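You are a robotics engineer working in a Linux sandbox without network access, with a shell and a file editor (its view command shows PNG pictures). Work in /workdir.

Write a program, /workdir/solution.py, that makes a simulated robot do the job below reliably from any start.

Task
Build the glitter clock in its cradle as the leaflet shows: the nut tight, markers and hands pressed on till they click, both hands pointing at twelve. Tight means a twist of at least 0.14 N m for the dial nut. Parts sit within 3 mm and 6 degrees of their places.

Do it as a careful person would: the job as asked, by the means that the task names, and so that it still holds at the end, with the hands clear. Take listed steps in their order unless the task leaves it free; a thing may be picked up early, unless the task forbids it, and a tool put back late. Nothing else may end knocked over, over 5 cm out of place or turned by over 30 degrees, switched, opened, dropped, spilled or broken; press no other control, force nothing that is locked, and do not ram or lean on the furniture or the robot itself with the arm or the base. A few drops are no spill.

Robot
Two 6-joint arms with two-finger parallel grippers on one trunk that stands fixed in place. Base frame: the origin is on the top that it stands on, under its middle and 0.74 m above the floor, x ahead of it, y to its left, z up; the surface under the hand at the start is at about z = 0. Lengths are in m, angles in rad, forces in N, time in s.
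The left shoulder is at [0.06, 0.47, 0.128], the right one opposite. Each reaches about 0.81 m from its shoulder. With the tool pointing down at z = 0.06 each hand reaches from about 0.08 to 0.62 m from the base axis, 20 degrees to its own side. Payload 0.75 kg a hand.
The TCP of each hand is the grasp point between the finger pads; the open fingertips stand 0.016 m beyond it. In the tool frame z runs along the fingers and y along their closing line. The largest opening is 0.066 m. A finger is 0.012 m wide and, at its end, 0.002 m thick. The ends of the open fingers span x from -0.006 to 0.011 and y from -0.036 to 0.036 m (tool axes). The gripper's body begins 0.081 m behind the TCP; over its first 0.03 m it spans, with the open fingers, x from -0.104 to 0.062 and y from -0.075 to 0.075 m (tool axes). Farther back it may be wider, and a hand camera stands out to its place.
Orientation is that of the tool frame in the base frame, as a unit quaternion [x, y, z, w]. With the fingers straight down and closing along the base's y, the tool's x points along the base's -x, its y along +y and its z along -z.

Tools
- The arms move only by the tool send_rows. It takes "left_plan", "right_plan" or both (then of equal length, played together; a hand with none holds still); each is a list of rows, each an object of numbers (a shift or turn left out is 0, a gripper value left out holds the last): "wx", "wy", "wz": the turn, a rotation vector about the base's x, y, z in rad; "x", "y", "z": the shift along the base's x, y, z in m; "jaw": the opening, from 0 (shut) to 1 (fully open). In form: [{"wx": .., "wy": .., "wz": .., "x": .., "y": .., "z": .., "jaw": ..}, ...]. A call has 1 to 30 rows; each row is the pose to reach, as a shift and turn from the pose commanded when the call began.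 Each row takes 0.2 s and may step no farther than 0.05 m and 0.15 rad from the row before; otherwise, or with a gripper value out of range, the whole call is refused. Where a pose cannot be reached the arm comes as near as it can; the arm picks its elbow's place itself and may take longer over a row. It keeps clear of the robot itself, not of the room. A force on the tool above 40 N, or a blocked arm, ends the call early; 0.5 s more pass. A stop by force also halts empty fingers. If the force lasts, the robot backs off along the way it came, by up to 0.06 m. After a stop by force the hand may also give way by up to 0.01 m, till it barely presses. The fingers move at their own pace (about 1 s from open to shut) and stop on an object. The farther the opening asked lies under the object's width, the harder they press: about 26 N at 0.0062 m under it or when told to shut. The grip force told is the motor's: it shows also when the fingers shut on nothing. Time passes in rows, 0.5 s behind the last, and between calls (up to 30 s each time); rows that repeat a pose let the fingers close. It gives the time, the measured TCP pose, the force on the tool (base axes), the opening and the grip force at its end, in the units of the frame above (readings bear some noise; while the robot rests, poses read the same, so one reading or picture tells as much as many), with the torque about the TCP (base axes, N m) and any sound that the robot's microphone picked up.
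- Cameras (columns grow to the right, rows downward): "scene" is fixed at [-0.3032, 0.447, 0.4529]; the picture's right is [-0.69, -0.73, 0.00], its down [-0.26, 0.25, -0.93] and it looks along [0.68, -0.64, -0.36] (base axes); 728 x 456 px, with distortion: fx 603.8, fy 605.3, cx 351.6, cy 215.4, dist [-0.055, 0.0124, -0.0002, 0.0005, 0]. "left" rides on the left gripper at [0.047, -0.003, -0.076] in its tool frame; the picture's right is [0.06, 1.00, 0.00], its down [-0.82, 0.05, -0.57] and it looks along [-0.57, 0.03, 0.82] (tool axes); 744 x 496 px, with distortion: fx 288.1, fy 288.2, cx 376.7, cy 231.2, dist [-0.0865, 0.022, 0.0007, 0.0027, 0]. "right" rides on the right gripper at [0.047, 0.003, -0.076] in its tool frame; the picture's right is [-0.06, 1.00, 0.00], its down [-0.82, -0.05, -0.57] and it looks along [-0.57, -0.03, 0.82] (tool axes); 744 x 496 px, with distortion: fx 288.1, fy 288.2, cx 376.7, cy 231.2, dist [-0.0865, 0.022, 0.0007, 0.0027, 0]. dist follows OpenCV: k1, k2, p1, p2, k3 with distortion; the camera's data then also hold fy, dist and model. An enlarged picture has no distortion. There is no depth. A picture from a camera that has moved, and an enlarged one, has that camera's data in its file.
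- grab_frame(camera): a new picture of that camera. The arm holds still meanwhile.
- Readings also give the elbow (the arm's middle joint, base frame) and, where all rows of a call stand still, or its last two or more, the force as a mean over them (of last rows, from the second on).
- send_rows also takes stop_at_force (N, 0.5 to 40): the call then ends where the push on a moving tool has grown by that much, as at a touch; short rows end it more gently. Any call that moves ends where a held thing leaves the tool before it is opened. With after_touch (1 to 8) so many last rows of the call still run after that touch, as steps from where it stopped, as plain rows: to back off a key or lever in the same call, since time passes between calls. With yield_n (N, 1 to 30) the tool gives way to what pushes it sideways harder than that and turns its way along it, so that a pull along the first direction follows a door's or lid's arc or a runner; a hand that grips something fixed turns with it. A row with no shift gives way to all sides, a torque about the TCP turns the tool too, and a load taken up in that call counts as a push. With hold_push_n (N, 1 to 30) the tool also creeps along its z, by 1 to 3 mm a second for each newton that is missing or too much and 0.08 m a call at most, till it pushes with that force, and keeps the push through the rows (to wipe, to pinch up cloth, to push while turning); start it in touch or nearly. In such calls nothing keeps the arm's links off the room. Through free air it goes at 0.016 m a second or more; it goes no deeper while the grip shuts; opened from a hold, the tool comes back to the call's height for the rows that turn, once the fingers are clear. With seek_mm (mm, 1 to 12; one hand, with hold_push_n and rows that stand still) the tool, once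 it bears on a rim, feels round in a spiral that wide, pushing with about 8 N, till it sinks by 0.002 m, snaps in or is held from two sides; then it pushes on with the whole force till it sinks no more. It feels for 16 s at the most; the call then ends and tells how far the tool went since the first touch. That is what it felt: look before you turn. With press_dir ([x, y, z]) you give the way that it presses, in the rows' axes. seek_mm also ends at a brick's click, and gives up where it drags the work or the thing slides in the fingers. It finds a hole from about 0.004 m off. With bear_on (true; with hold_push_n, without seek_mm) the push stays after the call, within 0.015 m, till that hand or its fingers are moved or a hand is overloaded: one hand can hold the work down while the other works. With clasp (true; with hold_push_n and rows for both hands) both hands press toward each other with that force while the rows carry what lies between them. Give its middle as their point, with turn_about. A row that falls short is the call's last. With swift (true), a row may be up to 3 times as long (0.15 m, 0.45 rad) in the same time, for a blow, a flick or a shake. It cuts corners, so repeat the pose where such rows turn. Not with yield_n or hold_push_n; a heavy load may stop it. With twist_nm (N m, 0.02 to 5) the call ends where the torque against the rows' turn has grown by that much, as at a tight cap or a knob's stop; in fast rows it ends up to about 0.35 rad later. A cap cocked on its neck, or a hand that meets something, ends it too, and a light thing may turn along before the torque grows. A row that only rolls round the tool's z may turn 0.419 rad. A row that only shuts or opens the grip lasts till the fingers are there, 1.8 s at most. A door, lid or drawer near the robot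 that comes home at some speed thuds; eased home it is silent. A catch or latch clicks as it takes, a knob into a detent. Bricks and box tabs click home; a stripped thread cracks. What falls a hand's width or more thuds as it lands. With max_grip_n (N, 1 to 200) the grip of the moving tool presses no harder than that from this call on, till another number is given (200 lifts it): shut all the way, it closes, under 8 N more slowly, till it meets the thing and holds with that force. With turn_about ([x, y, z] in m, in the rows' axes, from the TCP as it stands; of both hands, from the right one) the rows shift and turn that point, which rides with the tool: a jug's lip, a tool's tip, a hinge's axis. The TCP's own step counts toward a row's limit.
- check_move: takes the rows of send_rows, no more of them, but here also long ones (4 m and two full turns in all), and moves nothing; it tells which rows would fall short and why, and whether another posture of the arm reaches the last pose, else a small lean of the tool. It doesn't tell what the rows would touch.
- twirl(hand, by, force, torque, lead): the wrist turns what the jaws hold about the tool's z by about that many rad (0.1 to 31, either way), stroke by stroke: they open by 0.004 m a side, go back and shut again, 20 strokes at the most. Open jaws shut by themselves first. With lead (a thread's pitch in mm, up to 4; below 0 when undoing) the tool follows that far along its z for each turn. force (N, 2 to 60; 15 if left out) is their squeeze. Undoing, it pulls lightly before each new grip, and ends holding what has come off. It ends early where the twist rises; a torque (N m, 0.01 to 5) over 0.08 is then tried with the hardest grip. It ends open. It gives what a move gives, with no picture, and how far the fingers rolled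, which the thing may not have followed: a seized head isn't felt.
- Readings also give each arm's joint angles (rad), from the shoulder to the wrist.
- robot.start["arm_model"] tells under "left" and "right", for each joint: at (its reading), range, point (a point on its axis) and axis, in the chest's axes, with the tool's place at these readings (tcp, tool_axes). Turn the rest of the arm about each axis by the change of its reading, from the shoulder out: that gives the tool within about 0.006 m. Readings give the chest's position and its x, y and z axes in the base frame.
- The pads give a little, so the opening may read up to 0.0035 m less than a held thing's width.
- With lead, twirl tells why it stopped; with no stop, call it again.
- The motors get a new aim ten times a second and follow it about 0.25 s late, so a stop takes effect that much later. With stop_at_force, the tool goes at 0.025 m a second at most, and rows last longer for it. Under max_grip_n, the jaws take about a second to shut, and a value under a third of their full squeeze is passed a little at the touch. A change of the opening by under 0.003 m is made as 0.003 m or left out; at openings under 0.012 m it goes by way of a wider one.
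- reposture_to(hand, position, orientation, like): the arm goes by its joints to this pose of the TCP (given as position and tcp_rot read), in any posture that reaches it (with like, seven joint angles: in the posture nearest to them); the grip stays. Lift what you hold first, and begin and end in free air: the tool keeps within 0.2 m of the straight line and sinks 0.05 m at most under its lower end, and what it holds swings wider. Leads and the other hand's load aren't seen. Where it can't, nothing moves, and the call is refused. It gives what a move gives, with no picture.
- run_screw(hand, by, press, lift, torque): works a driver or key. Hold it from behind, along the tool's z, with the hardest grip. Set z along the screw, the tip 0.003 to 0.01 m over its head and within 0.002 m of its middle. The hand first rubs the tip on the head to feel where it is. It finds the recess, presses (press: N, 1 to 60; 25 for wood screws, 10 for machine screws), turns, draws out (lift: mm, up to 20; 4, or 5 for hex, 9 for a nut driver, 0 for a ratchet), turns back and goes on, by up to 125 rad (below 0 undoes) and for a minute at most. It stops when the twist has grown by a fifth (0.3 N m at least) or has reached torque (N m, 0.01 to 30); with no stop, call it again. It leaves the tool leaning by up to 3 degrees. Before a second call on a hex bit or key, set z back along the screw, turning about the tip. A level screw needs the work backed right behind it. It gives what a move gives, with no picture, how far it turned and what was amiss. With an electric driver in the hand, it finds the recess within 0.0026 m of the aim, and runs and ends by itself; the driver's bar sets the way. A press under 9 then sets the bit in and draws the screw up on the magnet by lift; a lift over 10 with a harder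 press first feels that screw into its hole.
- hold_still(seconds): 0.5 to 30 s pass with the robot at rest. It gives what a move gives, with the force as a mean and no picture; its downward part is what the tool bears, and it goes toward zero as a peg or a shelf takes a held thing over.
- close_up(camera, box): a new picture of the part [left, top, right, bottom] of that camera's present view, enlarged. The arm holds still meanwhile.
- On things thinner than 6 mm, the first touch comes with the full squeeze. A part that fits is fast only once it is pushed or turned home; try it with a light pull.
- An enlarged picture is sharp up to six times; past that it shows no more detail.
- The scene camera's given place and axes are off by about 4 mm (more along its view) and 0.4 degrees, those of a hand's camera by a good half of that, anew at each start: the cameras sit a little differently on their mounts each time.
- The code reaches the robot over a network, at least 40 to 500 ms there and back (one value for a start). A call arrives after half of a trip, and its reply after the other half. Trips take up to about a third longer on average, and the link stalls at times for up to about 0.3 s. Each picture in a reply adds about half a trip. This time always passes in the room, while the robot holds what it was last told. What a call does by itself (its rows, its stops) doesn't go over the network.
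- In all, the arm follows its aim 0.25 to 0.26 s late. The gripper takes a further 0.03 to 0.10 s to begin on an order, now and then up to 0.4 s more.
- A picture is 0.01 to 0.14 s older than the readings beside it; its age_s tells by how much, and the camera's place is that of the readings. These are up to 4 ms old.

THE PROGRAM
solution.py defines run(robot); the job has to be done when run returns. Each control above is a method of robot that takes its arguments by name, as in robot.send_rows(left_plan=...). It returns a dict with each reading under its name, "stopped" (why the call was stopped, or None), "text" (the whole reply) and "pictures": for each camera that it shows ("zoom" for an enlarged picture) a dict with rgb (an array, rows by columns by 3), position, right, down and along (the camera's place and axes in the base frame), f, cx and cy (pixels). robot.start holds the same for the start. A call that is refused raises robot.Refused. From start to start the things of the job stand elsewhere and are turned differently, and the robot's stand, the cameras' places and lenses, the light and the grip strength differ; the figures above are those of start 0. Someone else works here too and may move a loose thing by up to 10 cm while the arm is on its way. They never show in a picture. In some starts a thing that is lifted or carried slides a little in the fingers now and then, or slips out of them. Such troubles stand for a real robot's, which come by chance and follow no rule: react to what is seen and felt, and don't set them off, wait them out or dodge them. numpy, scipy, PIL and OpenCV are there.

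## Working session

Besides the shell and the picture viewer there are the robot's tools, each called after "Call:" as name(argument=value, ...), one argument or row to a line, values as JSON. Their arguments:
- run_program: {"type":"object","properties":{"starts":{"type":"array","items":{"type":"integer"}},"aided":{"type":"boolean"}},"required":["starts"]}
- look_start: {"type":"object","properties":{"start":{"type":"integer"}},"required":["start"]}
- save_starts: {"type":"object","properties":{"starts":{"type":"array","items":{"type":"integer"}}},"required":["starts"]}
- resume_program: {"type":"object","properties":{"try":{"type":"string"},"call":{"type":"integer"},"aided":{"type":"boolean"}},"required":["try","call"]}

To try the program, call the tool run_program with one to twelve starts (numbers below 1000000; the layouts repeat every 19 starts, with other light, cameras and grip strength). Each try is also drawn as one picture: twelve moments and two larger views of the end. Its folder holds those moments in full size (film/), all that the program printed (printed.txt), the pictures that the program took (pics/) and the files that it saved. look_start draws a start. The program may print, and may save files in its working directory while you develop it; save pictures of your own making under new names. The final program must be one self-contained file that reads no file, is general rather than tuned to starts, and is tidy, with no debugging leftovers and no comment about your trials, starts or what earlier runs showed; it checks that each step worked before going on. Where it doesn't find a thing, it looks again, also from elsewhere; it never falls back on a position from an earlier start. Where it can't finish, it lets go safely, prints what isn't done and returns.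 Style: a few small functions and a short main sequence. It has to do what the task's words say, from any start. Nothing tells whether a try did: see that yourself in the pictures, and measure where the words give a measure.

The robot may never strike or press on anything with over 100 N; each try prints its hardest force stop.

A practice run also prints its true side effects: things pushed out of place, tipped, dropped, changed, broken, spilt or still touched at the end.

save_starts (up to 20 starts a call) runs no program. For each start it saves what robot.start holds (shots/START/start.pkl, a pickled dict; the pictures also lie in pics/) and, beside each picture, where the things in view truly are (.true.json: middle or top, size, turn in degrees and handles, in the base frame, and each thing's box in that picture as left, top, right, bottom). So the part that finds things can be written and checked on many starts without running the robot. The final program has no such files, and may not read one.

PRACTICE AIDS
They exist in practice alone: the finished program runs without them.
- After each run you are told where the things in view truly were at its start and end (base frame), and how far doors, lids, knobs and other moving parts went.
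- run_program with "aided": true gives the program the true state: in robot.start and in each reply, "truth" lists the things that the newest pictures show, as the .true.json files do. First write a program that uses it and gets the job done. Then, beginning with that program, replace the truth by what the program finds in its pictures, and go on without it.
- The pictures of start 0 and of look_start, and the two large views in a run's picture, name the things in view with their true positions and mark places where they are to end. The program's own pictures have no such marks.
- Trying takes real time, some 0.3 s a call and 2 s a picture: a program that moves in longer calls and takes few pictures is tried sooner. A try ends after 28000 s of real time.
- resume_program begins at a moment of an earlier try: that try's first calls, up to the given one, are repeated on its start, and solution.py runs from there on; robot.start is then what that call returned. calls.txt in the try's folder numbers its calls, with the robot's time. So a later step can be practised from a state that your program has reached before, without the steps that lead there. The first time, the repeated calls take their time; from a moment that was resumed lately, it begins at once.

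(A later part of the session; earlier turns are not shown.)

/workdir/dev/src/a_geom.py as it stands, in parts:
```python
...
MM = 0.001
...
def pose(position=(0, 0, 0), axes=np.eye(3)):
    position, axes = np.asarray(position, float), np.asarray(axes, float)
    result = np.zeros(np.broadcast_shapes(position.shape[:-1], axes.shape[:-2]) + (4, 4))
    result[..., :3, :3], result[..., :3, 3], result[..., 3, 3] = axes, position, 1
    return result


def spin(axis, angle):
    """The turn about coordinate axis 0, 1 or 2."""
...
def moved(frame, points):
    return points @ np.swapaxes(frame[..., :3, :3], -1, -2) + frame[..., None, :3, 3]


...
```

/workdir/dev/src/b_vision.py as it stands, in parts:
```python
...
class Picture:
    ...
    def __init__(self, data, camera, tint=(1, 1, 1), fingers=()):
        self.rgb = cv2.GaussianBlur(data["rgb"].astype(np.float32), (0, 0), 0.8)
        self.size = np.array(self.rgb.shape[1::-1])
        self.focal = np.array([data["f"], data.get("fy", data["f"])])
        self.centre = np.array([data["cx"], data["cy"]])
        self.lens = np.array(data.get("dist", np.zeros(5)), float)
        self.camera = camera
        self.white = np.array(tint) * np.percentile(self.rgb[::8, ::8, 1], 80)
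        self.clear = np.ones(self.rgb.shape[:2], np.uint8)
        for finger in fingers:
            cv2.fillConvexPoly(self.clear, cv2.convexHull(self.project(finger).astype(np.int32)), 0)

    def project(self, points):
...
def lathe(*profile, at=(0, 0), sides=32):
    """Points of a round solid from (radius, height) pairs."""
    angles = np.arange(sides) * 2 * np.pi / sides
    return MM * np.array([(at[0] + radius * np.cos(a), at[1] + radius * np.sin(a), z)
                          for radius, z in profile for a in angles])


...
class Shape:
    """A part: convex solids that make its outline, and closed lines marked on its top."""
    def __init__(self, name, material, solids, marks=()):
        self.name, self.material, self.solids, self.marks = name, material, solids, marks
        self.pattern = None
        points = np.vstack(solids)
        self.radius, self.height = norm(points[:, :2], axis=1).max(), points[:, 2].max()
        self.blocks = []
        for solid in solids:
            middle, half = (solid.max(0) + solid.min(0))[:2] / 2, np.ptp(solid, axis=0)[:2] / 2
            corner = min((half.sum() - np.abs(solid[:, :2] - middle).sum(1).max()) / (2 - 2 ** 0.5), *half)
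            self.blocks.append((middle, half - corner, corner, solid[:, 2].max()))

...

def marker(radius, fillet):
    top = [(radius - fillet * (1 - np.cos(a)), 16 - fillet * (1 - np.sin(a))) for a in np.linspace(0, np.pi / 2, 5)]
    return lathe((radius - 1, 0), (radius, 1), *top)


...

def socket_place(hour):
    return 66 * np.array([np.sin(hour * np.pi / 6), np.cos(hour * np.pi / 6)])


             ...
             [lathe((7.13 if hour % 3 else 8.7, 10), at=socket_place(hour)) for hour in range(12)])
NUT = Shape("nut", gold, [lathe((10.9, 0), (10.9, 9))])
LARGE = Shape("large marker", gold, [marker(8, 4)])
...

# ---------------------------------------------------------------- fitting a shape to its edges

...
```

```bash
cd /workdir; cat dev/h.py dev/x1.py dev/o.py solution.py; cat /tmp/sum.txt | head -60
```

```text
"""dev harness: logging, call counting, checkpoints"""
import sys,builtins,pickle,copyreg,glob,os,time
sys.path.insert(0,'/workdir/dev/src')
import numpy as np
np.set_printoptions(precision=4,suppress=True,linewidth=170)
_f=[None]
def log(*a):
    if _f[0] is None: _f[0]=open('log.txt','a')
    print(*a,file=_f[0],flush=True)
builtins.log=log
import b_vision
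def _shape(name):
    for m in list(sys.modules.values()):
        if getattr(m,'__file__',None) and '/dev/src/' in m.__file__:
            for v in list(vars(m).values()):
                if isinstance(v,b_vision.Shape) and v.name==name: return v
    raise KeyError(name)
copyreg.pickle(b_vision.Shape,lambda s:(_shape,(s.name,)))
def _robot(): return CUR[0]
CUR=[None]
class Counted:
    def __init__(s,r): s.r=r; s.start=r.start; s.Refused=r.Refused; s.n=0; s.t=r.start['t']; s.truth={}; s.last=r.start; CUR[0]=s
    def __reduce__(s): return (_robot,())
    def __getattr__(s,name):
        def f(**k):
            out=getattr(s.r,name)(**k); s.n+=1
            if out.get('truth'): s.truth=out['truth']
            if 't' in out and 'right_position' in out: s.t=out['t']; s.last=out
            if out.get('stopped') or 'sound' in out.get('text','') or 'hear' in out.get('text',''): log(f'  [{s.n} {name}]',out.get('stopped'),[l for l in out['text'].split('\n') if 'sound' in l or 'hear' in l])
            return out
        return f
def checkpoint(robot,name,state):
    r=robot.hold_still(seconds=0.5); key=np.r_[r['t']/100,r['right_position'],r['left_position']]
    fn=f"/workdir/dev/cp/{os.path.basename(os.getcwd())}_{name}"
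    np.save(fn+'.npy',key); pickle.dump((name,robot.n,robot.start,b_vision.DIAL.pattern,state),open(fn+'.pkl','wb'))
    log('CHECKPOINT',name,'call',robot.n,'t',r['t'])
def restore(robot):
    r=robot.start; key=np.r_[r['t']/100,r['right_position'],r['left_position']]
    fn=min(glob.glob('/workdir/dev/cp/*.npy'),key=lambda f:np.abs(np.load(f)-key).sum()); 
    name,robot.n,robot.start,b_vision.DIAL.pattern,state=pickle.load(open(fn[:-4]+'.pkl','rb'))
    log('RESTORED',fn,np.abs(np.load(fn)-key).sum()); return name,state,r
_k=[0]
def log_picture(arm,data):
    _k[0]+=1; log(f'  pic {_k[0]} call {arm.robot.n} t {arm.robot.t}')
    with open('meta.pkl','ab') as f: pickle.dump(dict(k=_k[0],side=arm.side,opening=arm.width,errors=arm.errors,tint=arm.tint,mount=arm.mount,data={k:v for k,v in data.items() if k!='rgb'},truth=arm.robot.truth,things=[(t.shape.name,t.pose) for t in arm.scene.things],pattern=b_vision.DIAL.pattern if _k[0]%50==1 else None),f)
builtins.log_picture=log_picture
import sys; sys.path.insert(0,'/workdir/dev')
from h import *
from e_survey import *
def begin(robot):
    robot=Counted(robot)
    if robot.start['t']>1:
        name,st,r=restore(robot); st['L'].note(r); st['R'].note(r); return robot,name,st
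    scene=Scene(); L,R=Arm(robot,'left',scene),Arm(robot,'right',scene); t0=time.process_time()
    L.travel(station(L,*PARKING['left']))
    S=look_round(R)
    def find(shape,level):
        f=max((f for p in S for f in spot(p,shape,level) if look_up(scene.room,f.pose[:3,3])>0.02),key=lambda f:f.support*f.match); log(shape.name,to_vector(f.pose),f.match)
        t=Thing(shape,levelled(f.pose,level)); scene.things.append(t); return t
    dial=find(DIAL,.045); scene.chart(S,dial)
    P=calibrate(R,dial,.02); learn_dial(R,dial,P); log(R.errors*1e3,to_vector(dial.pose))
    S=[R.develop(p.data) for p in S]; scene.chart(S,dial)
    cradle,movement,tray=find(CRADLE,0),find(MOVEMENT,0),find(TRAY,0)
    for t in(cradle,movement):
        ps=[]
        for yaws in(np.arange(-90,-29,15),np.arange(30,91,15)):
            R.travel(R.view(t.place+(0,0,.02),t.shape.radius+.12,yaws*DEG,np.array([[5],[15],[25]])*DEG,10*DEG,np.array([[.2],[0],[.5]]))); ps.append(R.picture(t.place+(0,0,.02),t.shape.radius+.02))
        f=best_fit(ps,t.shape,[t.pose@spin(2,k*np.pi/2) for k in range(4)],ON_TABLE,(8,4,2,1),300); t.pose=levelled(f.pose,0)
        if t is cradle: t.pose=max((t.pose@spin(2,k*np.pi/2) for k in range(4)),key=lambda T:sum(wall_contrast(p,T) for p in ps))
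        log(t.shape.name,t.place,heading(t.pose)/DEG,f.match)
    st=dict(scene=scene,L=L,R=R,dial=dial,cradle=cradle,movement=movement,tray=tray,S=[p.data for p in S])
    checkpoint(robot,'cal',st); return robot,'cal',st
"""offline: pictures of a run"""
import sys; sys.path.insert(0,'/workdir/dev')
from h import *
import json,importlib,cv2
builtins.log=print
_top=sorted(f for f in os.listdir('/workdir/dev/src') if f.endswith('.py'))[-1][:-3]
globals().update({k:v for k,v in vars(importlib.import_module(_top)).items() if not k.startswith('__')})
class Run:
    def __init__(s,name):
        s.dir=glob.glob(f'/workdir/runs/{name}*')[0]; s.meta={}; f=open(s.dir+'/meta.pkl','rb')
        while True:
            try: m=pickle.load(f); s.meta[m['k']]=m
            except EOFError: break
        s.files=[(p[:-5]+'.png',json.load(open(p))) for p in sorted(glob.glob(s.dir+'/pics/*.json')) if '.true' not in p]
        for m in s.meta.values():
            if m['pattern'] is not None: DIAL.pattern=m['pattern']
    def file(s,k):
        m=s.meta[k]; c=[f for f,j in s.files if abs(j['f']-m['data']['f'])<.06 and np.abs(np.subtract(j['position'],m['data']['position'])).max()<1e-4 and abs(j['cx']-m['data']['cx'])<.06]
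        n=sum(1 for i in s.meta if i<k and s.meta[i]['data']['f']==m['data']['f'] and s.meta[i]['data']['cx']==m['data']['cx'] and np.abs(np.subtract(s.meta[i]['data']['position'],m['data']['position'])).max()<1e-4)
        return c[min(n,len(c)-1)]
    def arm(s,k):
        m=s.meta[k]; a=Arm.__new__(Arm); a.side=m['side']; a.shoulder=np.array([.06,.47 if a.side=='left' else -.47,.128]); a.errors,a.tint,a.mount,a.width=m['errors'],m['tint'],m['mount'],m['opening']; a.scene=Scene(); a.load=np.zeros((0,3))
        a.joints=solve_joints(camera_pose(m['data'])@inv(a.mount),a.shoulder); return a
    def pic(s,k,cal=None):
        m=s.meta[k]; a=s.arm(cal or k); p=a.develop({**m['data'],'rgb':cv2.imread(s.file(k))[:,:,::-1],'opening':m['opening']}); p.tool=a.true_tool(p.joints); p.truth=m['truth']; p.things=m['things']; return p
def show(p,size=None,gain=170):
    im=np.clip(p.data['rgb']*(gain/p.white[1]),0,255).astype(np.uint8)[:,:,::-1].copy()
    return im if size is None else cv2.resize(im,size,interpolation=cv2.INTER_AREA)
def dots(im,p,pts,col=(0,255,0),r=20):
    for a in p.project(np.reshape(pts,(-1,3))): cv2.circle(im,tuple(int(v) for v in np.clip(a,-1e4,1e4)*16),r,col,-1,cv2.LINE_AA,4)
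    return im
def draw(p,shape,T,reach=1,count=120,size=None,im=None):
    im=show(p) if im is None else im
    pts,n,mk=contour(p,shape,T,count); uv=p.project(moved(T,pts)); sh,cl,shown=find_edges(p,shape.material,uv,n,mk,reach*MM*p.pixels_per_metre(T[:3,3]))
    for a,b,c,d in zip(uv,n,sh,cl):
        cv2.circle(im,tuple(int(v) for v in a*16),24,(0,255,0) if d>.3 else (0,0,255),-1,cv2.LINE_AA,4)
        if d>.3: cv2.line(im,tuple(int(v) for v in a*16),tuple(int(v) for v in (a+b*c)*16),(255,255,0),1,cv2.LINE_AA,4)
    return im if size is None else cv2.resize(im,size,interpolation=cv2.INTER_AREA)
def mont(ims,cols,size=None,name='/tmp/m1.png'):
    if size: ims=[cv2.resize(i,size,interpolation=cv2.INTER_AREA) for i in ims]
    ims=list(ims)+[ims[0]*0]*(-len(ims)%cols); cv2.imwrite(name,np.vstack([np.hstack(ims[i:i+cols]) for i in range(0,len(ims),cols)]))
if __name__=='__main__':
    r=Run(sys.argv[1]); cols=int(sys.argv[2]); w=int(sys.argv[3]); ims=[]
    for k in map(int,sys.argv[4:]):
        im=show(r.pic(k)); sc=min(w/im.shape[1],w*.75/im.shape[0]); im=cv2.resize(im,None,fx=sc,fy=sc,interpolation=cv2.INTER_AREA); c=np.zeros((int(w*.75)+1,w+1,3),np.uint8); c[:im.shape[0],:im.shape[1]]=im; cv2.putText(c,str(k),(4,18),0,.6,(0,0,255),2); ims.append(c)
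    mont(ims,cols)
import sys; sys.path.insert(0,'/workdir/dev')
from x1 import *
def run(robot):
    robot,name,st=begin(robot); globals().update(st)
    for n,P,rad in(('nut',(.441,-.04,.005),.02),('hour',(.404,-.115,.004),.035),('minute',(.49,.05,.004),.045),('large',(.321,-.142,.008),.02),('lying',(.239,-.134,.007),.02),('lying',(.281,-.198,.007),.02),('tray',(.267,-.011,.012),.02),('trayL',(.312,-.056,.012),.02),('movement',(.116,-.324,.02),.055)):
        P=np.array(P)
        for yaw,sl in((0,8),(-70,45),(0,62),(70,45)):
            T=R.view(P,.17 if n!='minute' else .24,(yaw+np.array([0,-20,20,-40,40]))*DEG,np.array([[sl],[sl*.7+10],[sl+20]])*DEG,8*DEG,np.array([0,.3,.3,1,1])+np.array([[0],[1],[1]]))
            if T is None: continue
            R.travel(T); R.picture(P,rad); log(n,yaw,sl)
== start 0 [0.2903, 0.0053, 0.2178] [0.2664, -0.2331, 0.3359] [0.0001, -0.0, 0.1279]
   clock cradle [0.404, -0.241, 0.021] [0.14, 0.14, 0.042] yaw -178.0 tilt 0 [0.0, 0.042] 
   clock movement [0.113, -0.256, 0.024] [0.056, 0.066, 0.048] yaw -76.0 tilt 0 [0.0, 0.049] 
   dial nut [0.437, -0.04, 0.005] [0.022, 0.022, 0.009] yaw -122.0 tilt 0 [0.0, 0.009] 
   glitter clock dial [0.408, -0.453, 0.05] [0.16, 0.16, 0.01] yaw -84.0 tilt 0 [0.045, 0.055] 
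   large hour marker [0.113, -0.051, 0.008] [0.016, 0.016, 0.016] yaw 40.0 tilt 0 [0.0, 0.016] 
   large hour marker [0.308, -0.056, 0.012] [0.016, 0.016, 0.016] yaw -90.0 tilt 0 [0.004, 0.02] 
   large hour marker [0.308, 0.079, 0.012] [0.016, 0.016, 0.016] yaw -90.0 tilt 0 [0.004, 0.02] 
   large hour marker [0.317, -0.142, 0.008] [0.016, 0.016, 0.016] yaw 90.0 tilt 0 [0.0, 0.016] 
   small hour marker [0.192, 0.111, 0.007] [0.013, 0.013, 0.016] yaw 105.0 tilt 90 [0.0, 0.013] 
   small hour marker [0.236, -0.134, 0.007] [0.013, 0.013, 0.016] yaw 20.0 tilt 90 [0.0, 0.013] 
   small hour marker [0.263, -0.011, 0.012] [0.013, 0.013, 0.016] yaw -90.0 tilt 0 [0.004, 0.02] 
   small hour marker [0.278, -0.198, 0.007] [0.013, 0.013, 0.016] yaw -131.0 tilt 90 [0.0, 0.013] 
   small hour marker [0.308, -0.011, 0.012] [0.013, 0.013, 0.016] yaw -90.0 tilt 0 [0.004, 0.02] 
   small hour marker [0.308, 0.034, 0.012] [0.013, 0.013, 0.016] yaw -90.0 tilt 0 [0.004, 0.02] 
   small hour marker [0.353, 0.034, 0.012] [0.013, 0.013, 0.016] yaw -90.0 tilt 0 [0.004, 0.02] 
   small hour marker [0.482, 0.025, 0.007] [0.013, 0.013, 0.016] yaw -17.0 tilt 90 [0.0, 0.013] 
== start 1 [0.3507, 0.0516, 0.2181] [0.3126, -0.2784, 0.3003] [0.0, 0.0001, 0.1279]
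   clock cradle [0.411, -0.211, 0.021] [0.14, 0.14, 0.042] yaw -12.0 tilt 0 [0.0, 0.042] 
   clock movement [0.146, -0.276, 0.024] [0.056, 0.066, 0.048] yaw 57.0 tilt 0 [0.0, 0.049] 
   dial nut [0.481, -0.083, 0.005] [0.022, 0.022, 0.009] yaw 160.0 tilt 0 [0.0, 0.009] 
   glitter clock dial [0.349, -0.424, 0.05] [0.16, 0.16, 0.01] yaw -95.0 tilt 0 [0.045, 0.055] 
   large hour marker [0.263, 0.034, 0.012] [0.016, 0.016, 0.016] yaw -90.0 tilt 0 [0.004, 0.02] 
   large hour marker [0.273, -0.123, 0.008] [0.016, 0.016, 0.016] yaw -121.0 tilt 0 [0.0, 0.016] 
   large hour marker [0.308, 0.079, 0.012] [0.016, 0.016, 0.016] yaw -90.0 tilt 0 [0.004, 0.02] 
   large hour marker [0.353, -0.011, 0.012] [0.016, 0.016, 0.016] yaw -90.0 tilt 0 [0.004, 0.02] 
   small hour marker [0.124, -0.111, 0.007] [0.013, 0.013, 0.016] yaw 24.0 tilt 90 [0.0, 0.013] 
   small hour marker [0.172, 0.055, 0.007] [0.013, 0.013, 0.016] yaw -145.0 tilt 90 [0.0, 0.013] 
   small hour marker [0.237, -0.162, 0.007] [0.013, 0.013, 0.016] yaw -11.0 tilt 90 [0.0, 0.013] 
   small hour marker [0.299, -0.043, 0.013] [0.013, 0.013, 0.016] yaw 29.0 tilt 90 [0.004, 0.022] 
   small hour marker [0.308, 0.034, 0.012] [0.013, 0.013, 0.016] yaw -90.0 tilt 0 [0.004, 0.02] 
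   small hour marker [0.353, 0.034, 0.012] [0.013, 0.013, 0.016] yaw -90.0 tilt 0 [0.004, 0.02] 
   small hour marker [0.4, 0.065, 0.007] [0.013, 0.013, 0.016] yaw 91.0 tilt 90 [0.0, 0.013] 
   small hour marker [0.406, -0.09, 0.007] [0.013, 0.013, 0.016] yaw 102.0 tilt 90 [0.0, 0.013] 
== start 2 [0.2894, 0.0183, 0.218] [0.2861, -0.3425, 0.2691] [-0.0002, -0.0, 0.1281]
   clock cradle [0.303, -0.224, 0.021] [0.14, 0.14, 0.042] yaw 167.0 tilt 0 [0.0, 0.042] 
   clock movement [0.104, -0.326, 0.024] [0.056, 0.066, 0.048] yaw 115.0 tilt 0 [0.0, 0.049] 
   dial nut [0.39, -0.088, 0.005] [0.022, 0.022, 0.009] yaw -15.0 tilt 0 [0.0, 0.009] 
   glitter clock dial [0.257, -0.463, 0.05] [0.16, 0.16, 0.01] yaw -79.0 tilt 0 [0.045, 0.055] 
   large hour marker [0.213, -0.016, 0.012] [0.016, 0.016, 0.016] yaw -90.0 tilt 0 [0.004, 0.02] 
   large hour marker [0.258, -0.106, 0.012] [0.016, 0.016, 0.016] yaw -90.0 tilt 0 [0.004, 0.02] 
   large hour marker [0.258, 0.029, 0.012] [0.016, 0.016, 0.016] yaw -90.0 tilt 0 [0.004, 0.02] 
   large hour marker [0.384, -0.049, 0.008] [0.016, 0.016, 0.016] yaw 153.0 tilt 0 [0.0, 0.016] 
   small hour marker [0.061, -0.077, 0.007] [0.013, 0.013, 0.016] yaw -115.0 tilt 90 [0.0, 0.013] 
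   small hour marker [0.117, -0.125, 0.007] [0.013, 0.013, 0.016] yaw -106.0 tilt 90 [0.0, 0.013] 
   small hour marker [0.138, -0.215, 0.007] [0.013, 0.013, 0.016] yaw 48.0 tilt 90 [0.0, 0.013] 
   small hour marker [0.258, -0.061, 0.012] [0.013, 0.013, 0.016] yaw -90.0 tilt 0 [0.004, 0.02] 
   small hour marker [0.258, -0.016, 0.012] [0.013, 0.013, 0.016] yaw -90.0 tilt 0 [0.004, 0.02] 
   small hour marker [0.303, -0.106, 0.012] [0.013, 0.013, 0.016] yaw -90.0 tilt 0 [0.004, 0.02] 
   small hour marker [0.303, -0.016, 0.012] [0.013, 0.013, 0.016] yaw -90.0 tilt 0 [0.004, 0.02] 
   small hour marker [0.345, 0.011, 0.007] [0.013, 0.013, 0.016] yaw -67.0 tilt 90 [0.0, 0.013] 
== start 3 [0.3505, 0.0518, 0.2175] [0.3271, -0.2604, 0.2722] [-0.0002, 0.0, 0.128]
   clock cradle [0.318, -0.244, 0.021] [0.14, 0.14, 0.042] yaw -90.0 tilt 0 [0.0, 0.042] 
   clock movement [0.063, -0.315, 0.024] [0.056, 0.066, 0.048] yaw -67.0 tilt 0 [0.0, 0.049] 
   dial nut [0.447, -0.2, 0.005] [0.022, 0.022, 0.009] yaw -179.0 tilt 0 [0.0, 0.009] 
   glitter clock dial [0.263, -0.446, 0.05] [0.16, 0.16, 0.01] yaw -98.0 tilt 0 [0.045, 0.055] 
   large hour marker [0.168, -0.192, 0.008] [0.016, 0.016, 0.016] yaw 9.0 tilt 0 [0.0, 0.016] 
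   large hour marker [0.212, -0.009, 0.012] [0.016, 0.016, 0.016] yaw -91.0 tilt 0 [0.004, 0.02] 
   large hour marker [0.258, 0.035, 0.012] [0.016, 0.016, 0.016] yaw -91.0 tilt 0 [0.004, 0.02] 
   large hour marker [0.302, -0.055, 0.012] [0.016, 0.016, 0.016] yaw -91.0 tilt 0 [0.004, 0.02] 
```

```bash
cd /workdir; python3 - <<'E'
import re
t=open('/tmp/sum.txt').read().split('== ')[1:]
for s in t:
    L=s.split('\n'); print(L[0].split('[')[0],end=' | ')
    for l in L[1:]:
        m=re.match(r'\s+(.*?) \[(.*?)\] \[(.*?)\] yaw (\S+) tilt (\S+) \[(.*?)\]',l)
        if not m: continue
        n,p,sz,yaw,tilt,z=m.groups(); p=eval(p); z=eval(z)
        if 'marker' in n and float(tilt)==0 and z[0]>0.003: continue
        nm={'clock cradle':'C','clock movement':'M','dial nut':'N','glitter clock dial':'D','large hour marker':'L','small hour marker':'s'}.get(n,n)
        print(f"{nm}{'*' if float(tilt)>0 else ''}{'t'+tilt if 0<float(tilt)<88 else ''}{'^' if z[0]>0.002 and nm!='D' else ''}({p[0]*1000:.0f},{p[1]*1000:.0f})",end=' ')
    print()
E
cp /tmp/sum.txt dev/sum.txt
```

```text
start 0  | C(404,-241) M(113,-256) N(437,-40) D(408,-453) L(113,-51) L(317,-142) s*(192,111) s*(236,-134) s*(278,-198) s*(482,25) 
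start 1  | C(411,-211) M(146,-276) N(481,-83) D(349,-424) L(273,-123) s*(124,-111) s*(172,55) s*(237,-162) s*^(299,-43) s*(400,65) s*(406,-90) 
start 2  | C(303,-224) M(104,-326) N(390,-88) D(257,-463) L(384,-49) s*(61,-77) s*(117,-125) s*(138,-215) s*(345,11) 
start 3  | C(318,-244) M(63,-315) N(447,-200) D(263,-446) L(168,-192) s*(153,-231) s*(181,22) s*(341,-19) s*(343,-148) 
start 4  | C(379,-234) M(198,-255) N(456,-83) D(420,-422) L(120,-35) L(416,-109) s*(88,29) s*(164,-171) s*(380,-122) s*(476,-42) 
start 5  | C(368,-194) M(225,-426) N(497,-39) D(400,-463) L(457,-81) s*(252,-105) 
start 6  | C(268,-194) M(171,-347) N(376,-106) D(332,-414) s*(132,-153) s*(145,-203) 
start 7  | C(368,-194) M(196,-216) N(481,-98) D(323,-382) L(144,-57) L(261,-159) L(264,-106) s*(189,-51) s*(206,-141) s*(413,-44) s*(443,93) 
start 8  | C(401,-193) M(250,-206) N(422,-66) D(351,-458) L(150,56) L(240,-98) L(440,-12) s*(170,-30) s*(244,-267) s*(380,-63) s*(517,75) 
start 9  | C(406,-217) M(240,-389) N(455,-46) D(388,-481) s*(284,-188) s*(410,80) 
start 10  | C(334,-226) M(130,-270) N(370,-60) D(293,-423) L(103,41) L(309,-48) s*(209,-171) s*(219,-118) s*(331,81) 
start 11  | C(368,-194) M(207,-298) N(419,-83) D(389,-426) L(101,-42) L(399,11) s*(127,-145) s*(131,56) s*(151,-15) 
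start 12  | C(396,-348) M(220,-295) N(467,-178) D(297,-554) s*(81,-98) s*(118,-218) s*(194,-181) s*(414,-213) 
start 13  | C(268,-194) M(115,-241) N(371,-69) D(247,-398) s*(315,67) s*(316,-68) 
start 14  | C(405,-228) M(155,-202) N(440,-68) D(390,-436) L(280,-145) L(450,-120) s*(84,30) s*(203,-49) s*(281,-225) s*(436,71) 
start 15  | C(364,-244) M(216,-194) N(488,-137) D(329,-451) L(110,-5) L(428,-94) s*(95,109) s*(112,-122) s*(209,-52) s*(363,-86) s*(391,43) 
start 16  | C(325,-262) M(175,-306) N(365,-14) D(266,-469) L(116,47) L(140,-217) s*(166,-182) s*(319,-122) s*(448,62) 
start 17  | C(363,-255) M(197,-252) N(475,-161) D(386,-477) L(229,-151) L(465,-113) s*(150,-91) s*(173,-12) s*(186,-68) s*(364,-148) s*(485,53) 
start 18  | C(390,-257) M(156,-353) N(467,-129) D(430,-447) L(151,-64) s*(104,-9) s*(194,32) s*(295,-133) s*(416,54) s*(441,-63) 
```

View /workdir/start0/pics/000_scene.png

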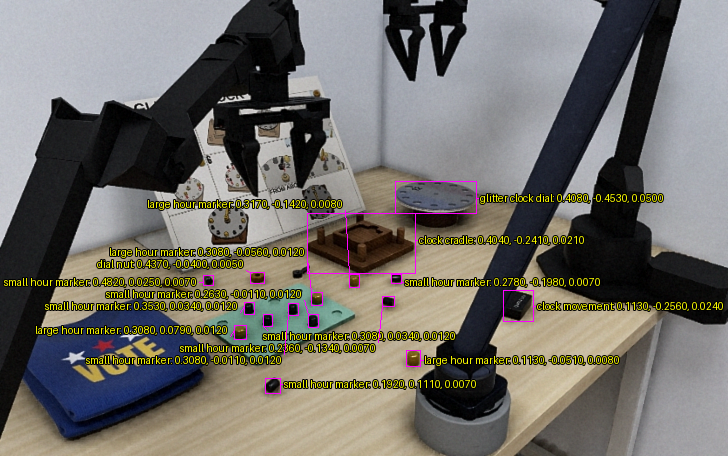

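View /workdir/start0/pics/000_left.png

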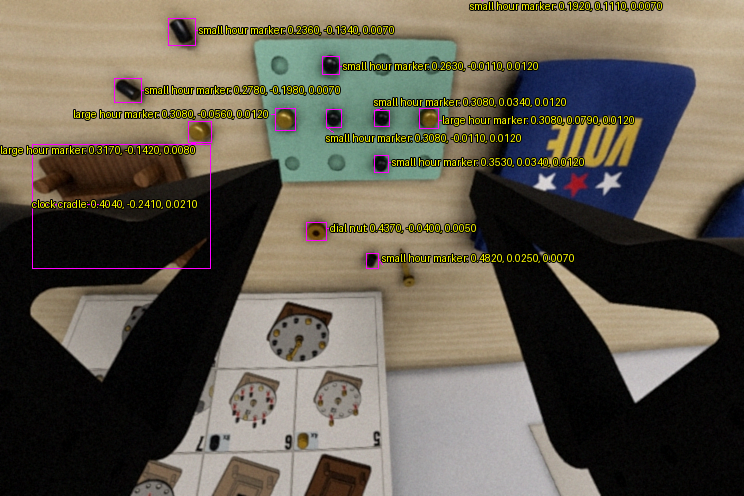

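```bash
cd /workdir/dev && python3 - <<'E'
import re
p='src/b_vision.py'; s=open(p).read()
a=s.index('def marker(radius, fillet):'); b=s.index('def socket_place')
s=s[:a]+'''def marker(radius, height):
    return [lathe((radius - 0.85, 0), (radius, 0.85), (radius, height - 2.2), (radius - 1.05, height - 0.6),
                  (radius - 3.2, height))]


def on_its_side(shape):
    """The shape of a marker that lies with its top toward y."""
    laying = pose((0, -shape.height / 2, shape.radius)) @ spin(0, -np.pi / 2)
    lying = Shape("lying " + shape.name, shape.material, [moved(laying, shape.solids[0])])
    lying.kind, lying.laying = shape, laying
    return lying


def clock_hand(*blade):
    corners = [(side * x, y, z) for x, y in blade for side in (-1, 1) for z in (0, 3)]
    return [lathe((7.9, 0), (7.9, 8)), MM * np.array(corners)]


'''+s[b:]
a=s.index('NUT = Shape('); b=s.index('# ---------------------------------------------------------------- fitting a shape')
s=s[:a]+'''NUT = Shape("nut", gold, [lathe((10.9, 0), (10.9, 8.8))])
LARGE = Shape("large marker", gold, marker(7.9, 16))
SMALL = Shape("small marker", black, marker(6.3, 15.8))
HOUR_HAND = Shape("hour hand", black, clock_hand((3, 5), (4.4, 24.3), (1.1, 35.6)))
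MINUTE_HAND = Shape("minute hand", gold, clock_hand((2.9, 5), (3.8, 41.5), (0.6, 54)))
ROUND, HANDS, LYING = [NUT, LARGE, SMALL], [HOUR_HAND, MINUTE_HAND], [on_its_side(LARGE), on_its_side(SMALL)]


'''+s[b:]
s=s.replace("        self.pattern = None\n","        self.pattern, self.kind, self.laying = None, self, pose()\n")
s=s.replace('''        for finger in fingers:
            cv2.fillConvexPoly(self.clear, cv2.convexHull(self.project(finger).astype(np.int32)), 0)
''','''        self.hide(fingers)

    def hide(self, solids):
        """Leave out what lies behind these convex solids."""
        for solid in solids:
            ahead = solid[(solid - self.camera[:3, 3]) @ self.camera[:3, 2] > 0.005]
            if len(ahead) > 2:
                cv2.fillConvexPoly(self.clear, cv2.convexHull(self.project(ahead).astype(np.int32)), 0)
''')
open(p,'w').write(s)
p='h.py'; s=open(p).read()
s=s.replace("copyreg.pickle(b_vision.Shape,lambda s:(_shape,(s.name,)))","""def _new(d):
    s=b_vision.Shape.__new__(b_vision.Shape); s.__dict__.update(d); s.kind=s; return s
copyreg.pickle(b_vision.Shape,lambda s:(_new,({k:v for k,v in vars(s).items() if k!='kind'},)) if s.name=='unknown' else (_shape,(s.name,)))""")
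s=s.replace("            for v in list(vars(m).values()):","            for v in list(vars(m).values())+b_vision.LYING:")
open(p,'w').write(s)
E
cd /workdir/dev; python3 o.py 017 4 460 1 2 3 4 5 6 7 8; grep -n "pic\|cradle\|movement\|tray" ../runs/017_start0/log.txt | head -40
```

```text
1:  pic 1 call 3 t 8.5
2:  pic 2 call 5 t 11.2
3:  pic 3 call 7 t 14.6
4:  pic 4 call 9 t 17.4
5:  pic 5 call 11 t 20.3
6:  pic 6 call 13 t 23.5
7:  pic 7 call 15 t 26.1
8:  pic 8 call 17 t 28.8
10:  pic 9 call 19 t 34.7
13:  pic 10 call 21 t 37.7
16:  pic 11 call 23 t 40.9
19:  pic 12 call 25 t 45.2
22:  pic 13 call 27 t 49.3
25:  pic 14 call 29 t 53.7
28:  pic 15 call 31 t 57.4
31:  pic 16 call 33 t 61.4
34:  pic 17 call 35 t 64.6
37:  pic 18 call 37 t 68.4
44:cradle [ 0.4087 -0.2408  0.0003 -0.0248 -0.003  -3.1011] 0.9859213754970123
45:movement [ 0.1141 -0.2579  0.001   0.0118 -0.0037 -1.3336] 0.8620330903601489
46:tray [ 0.3125  0.0119 -0.0015 -0.002   0.003  -3.14  ] 0.9932981014255637
47:  pic 19 call 40 t 82.6
48:  pic 20 call 42 t 88.2
49:cradle [ 0.4086 -0.2405  0.    ] -177.90005007126257 0.7445461076238304
50:  pic 21 call 44 t 92.3
51:  pic 22 call 46 t 96.0
52:movement [ 0.1129 -0.2586  0.    ] -166.78704158361657 0.002858917106663719
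55:  pic 23 call 50 t 103.1
67:  pic 24 call 60 t 122.9
69:  pic 25 call 62 t 126.3
71:  pic 26 call 65 t 133.0
73:  pic 27 call 66 t 133.0
74:cradle [-0.1 -0.2  0.1 -0.  -0.   1.6] 0.7400531233346183 44.403187400077094
78:  pic 28 call 69 t 138.1
85:  pic 29 call 75 t 148.5
87:  pic 30 call 80 t 161.6
88:CHECKPOINT movement call 81 t 163.3
```

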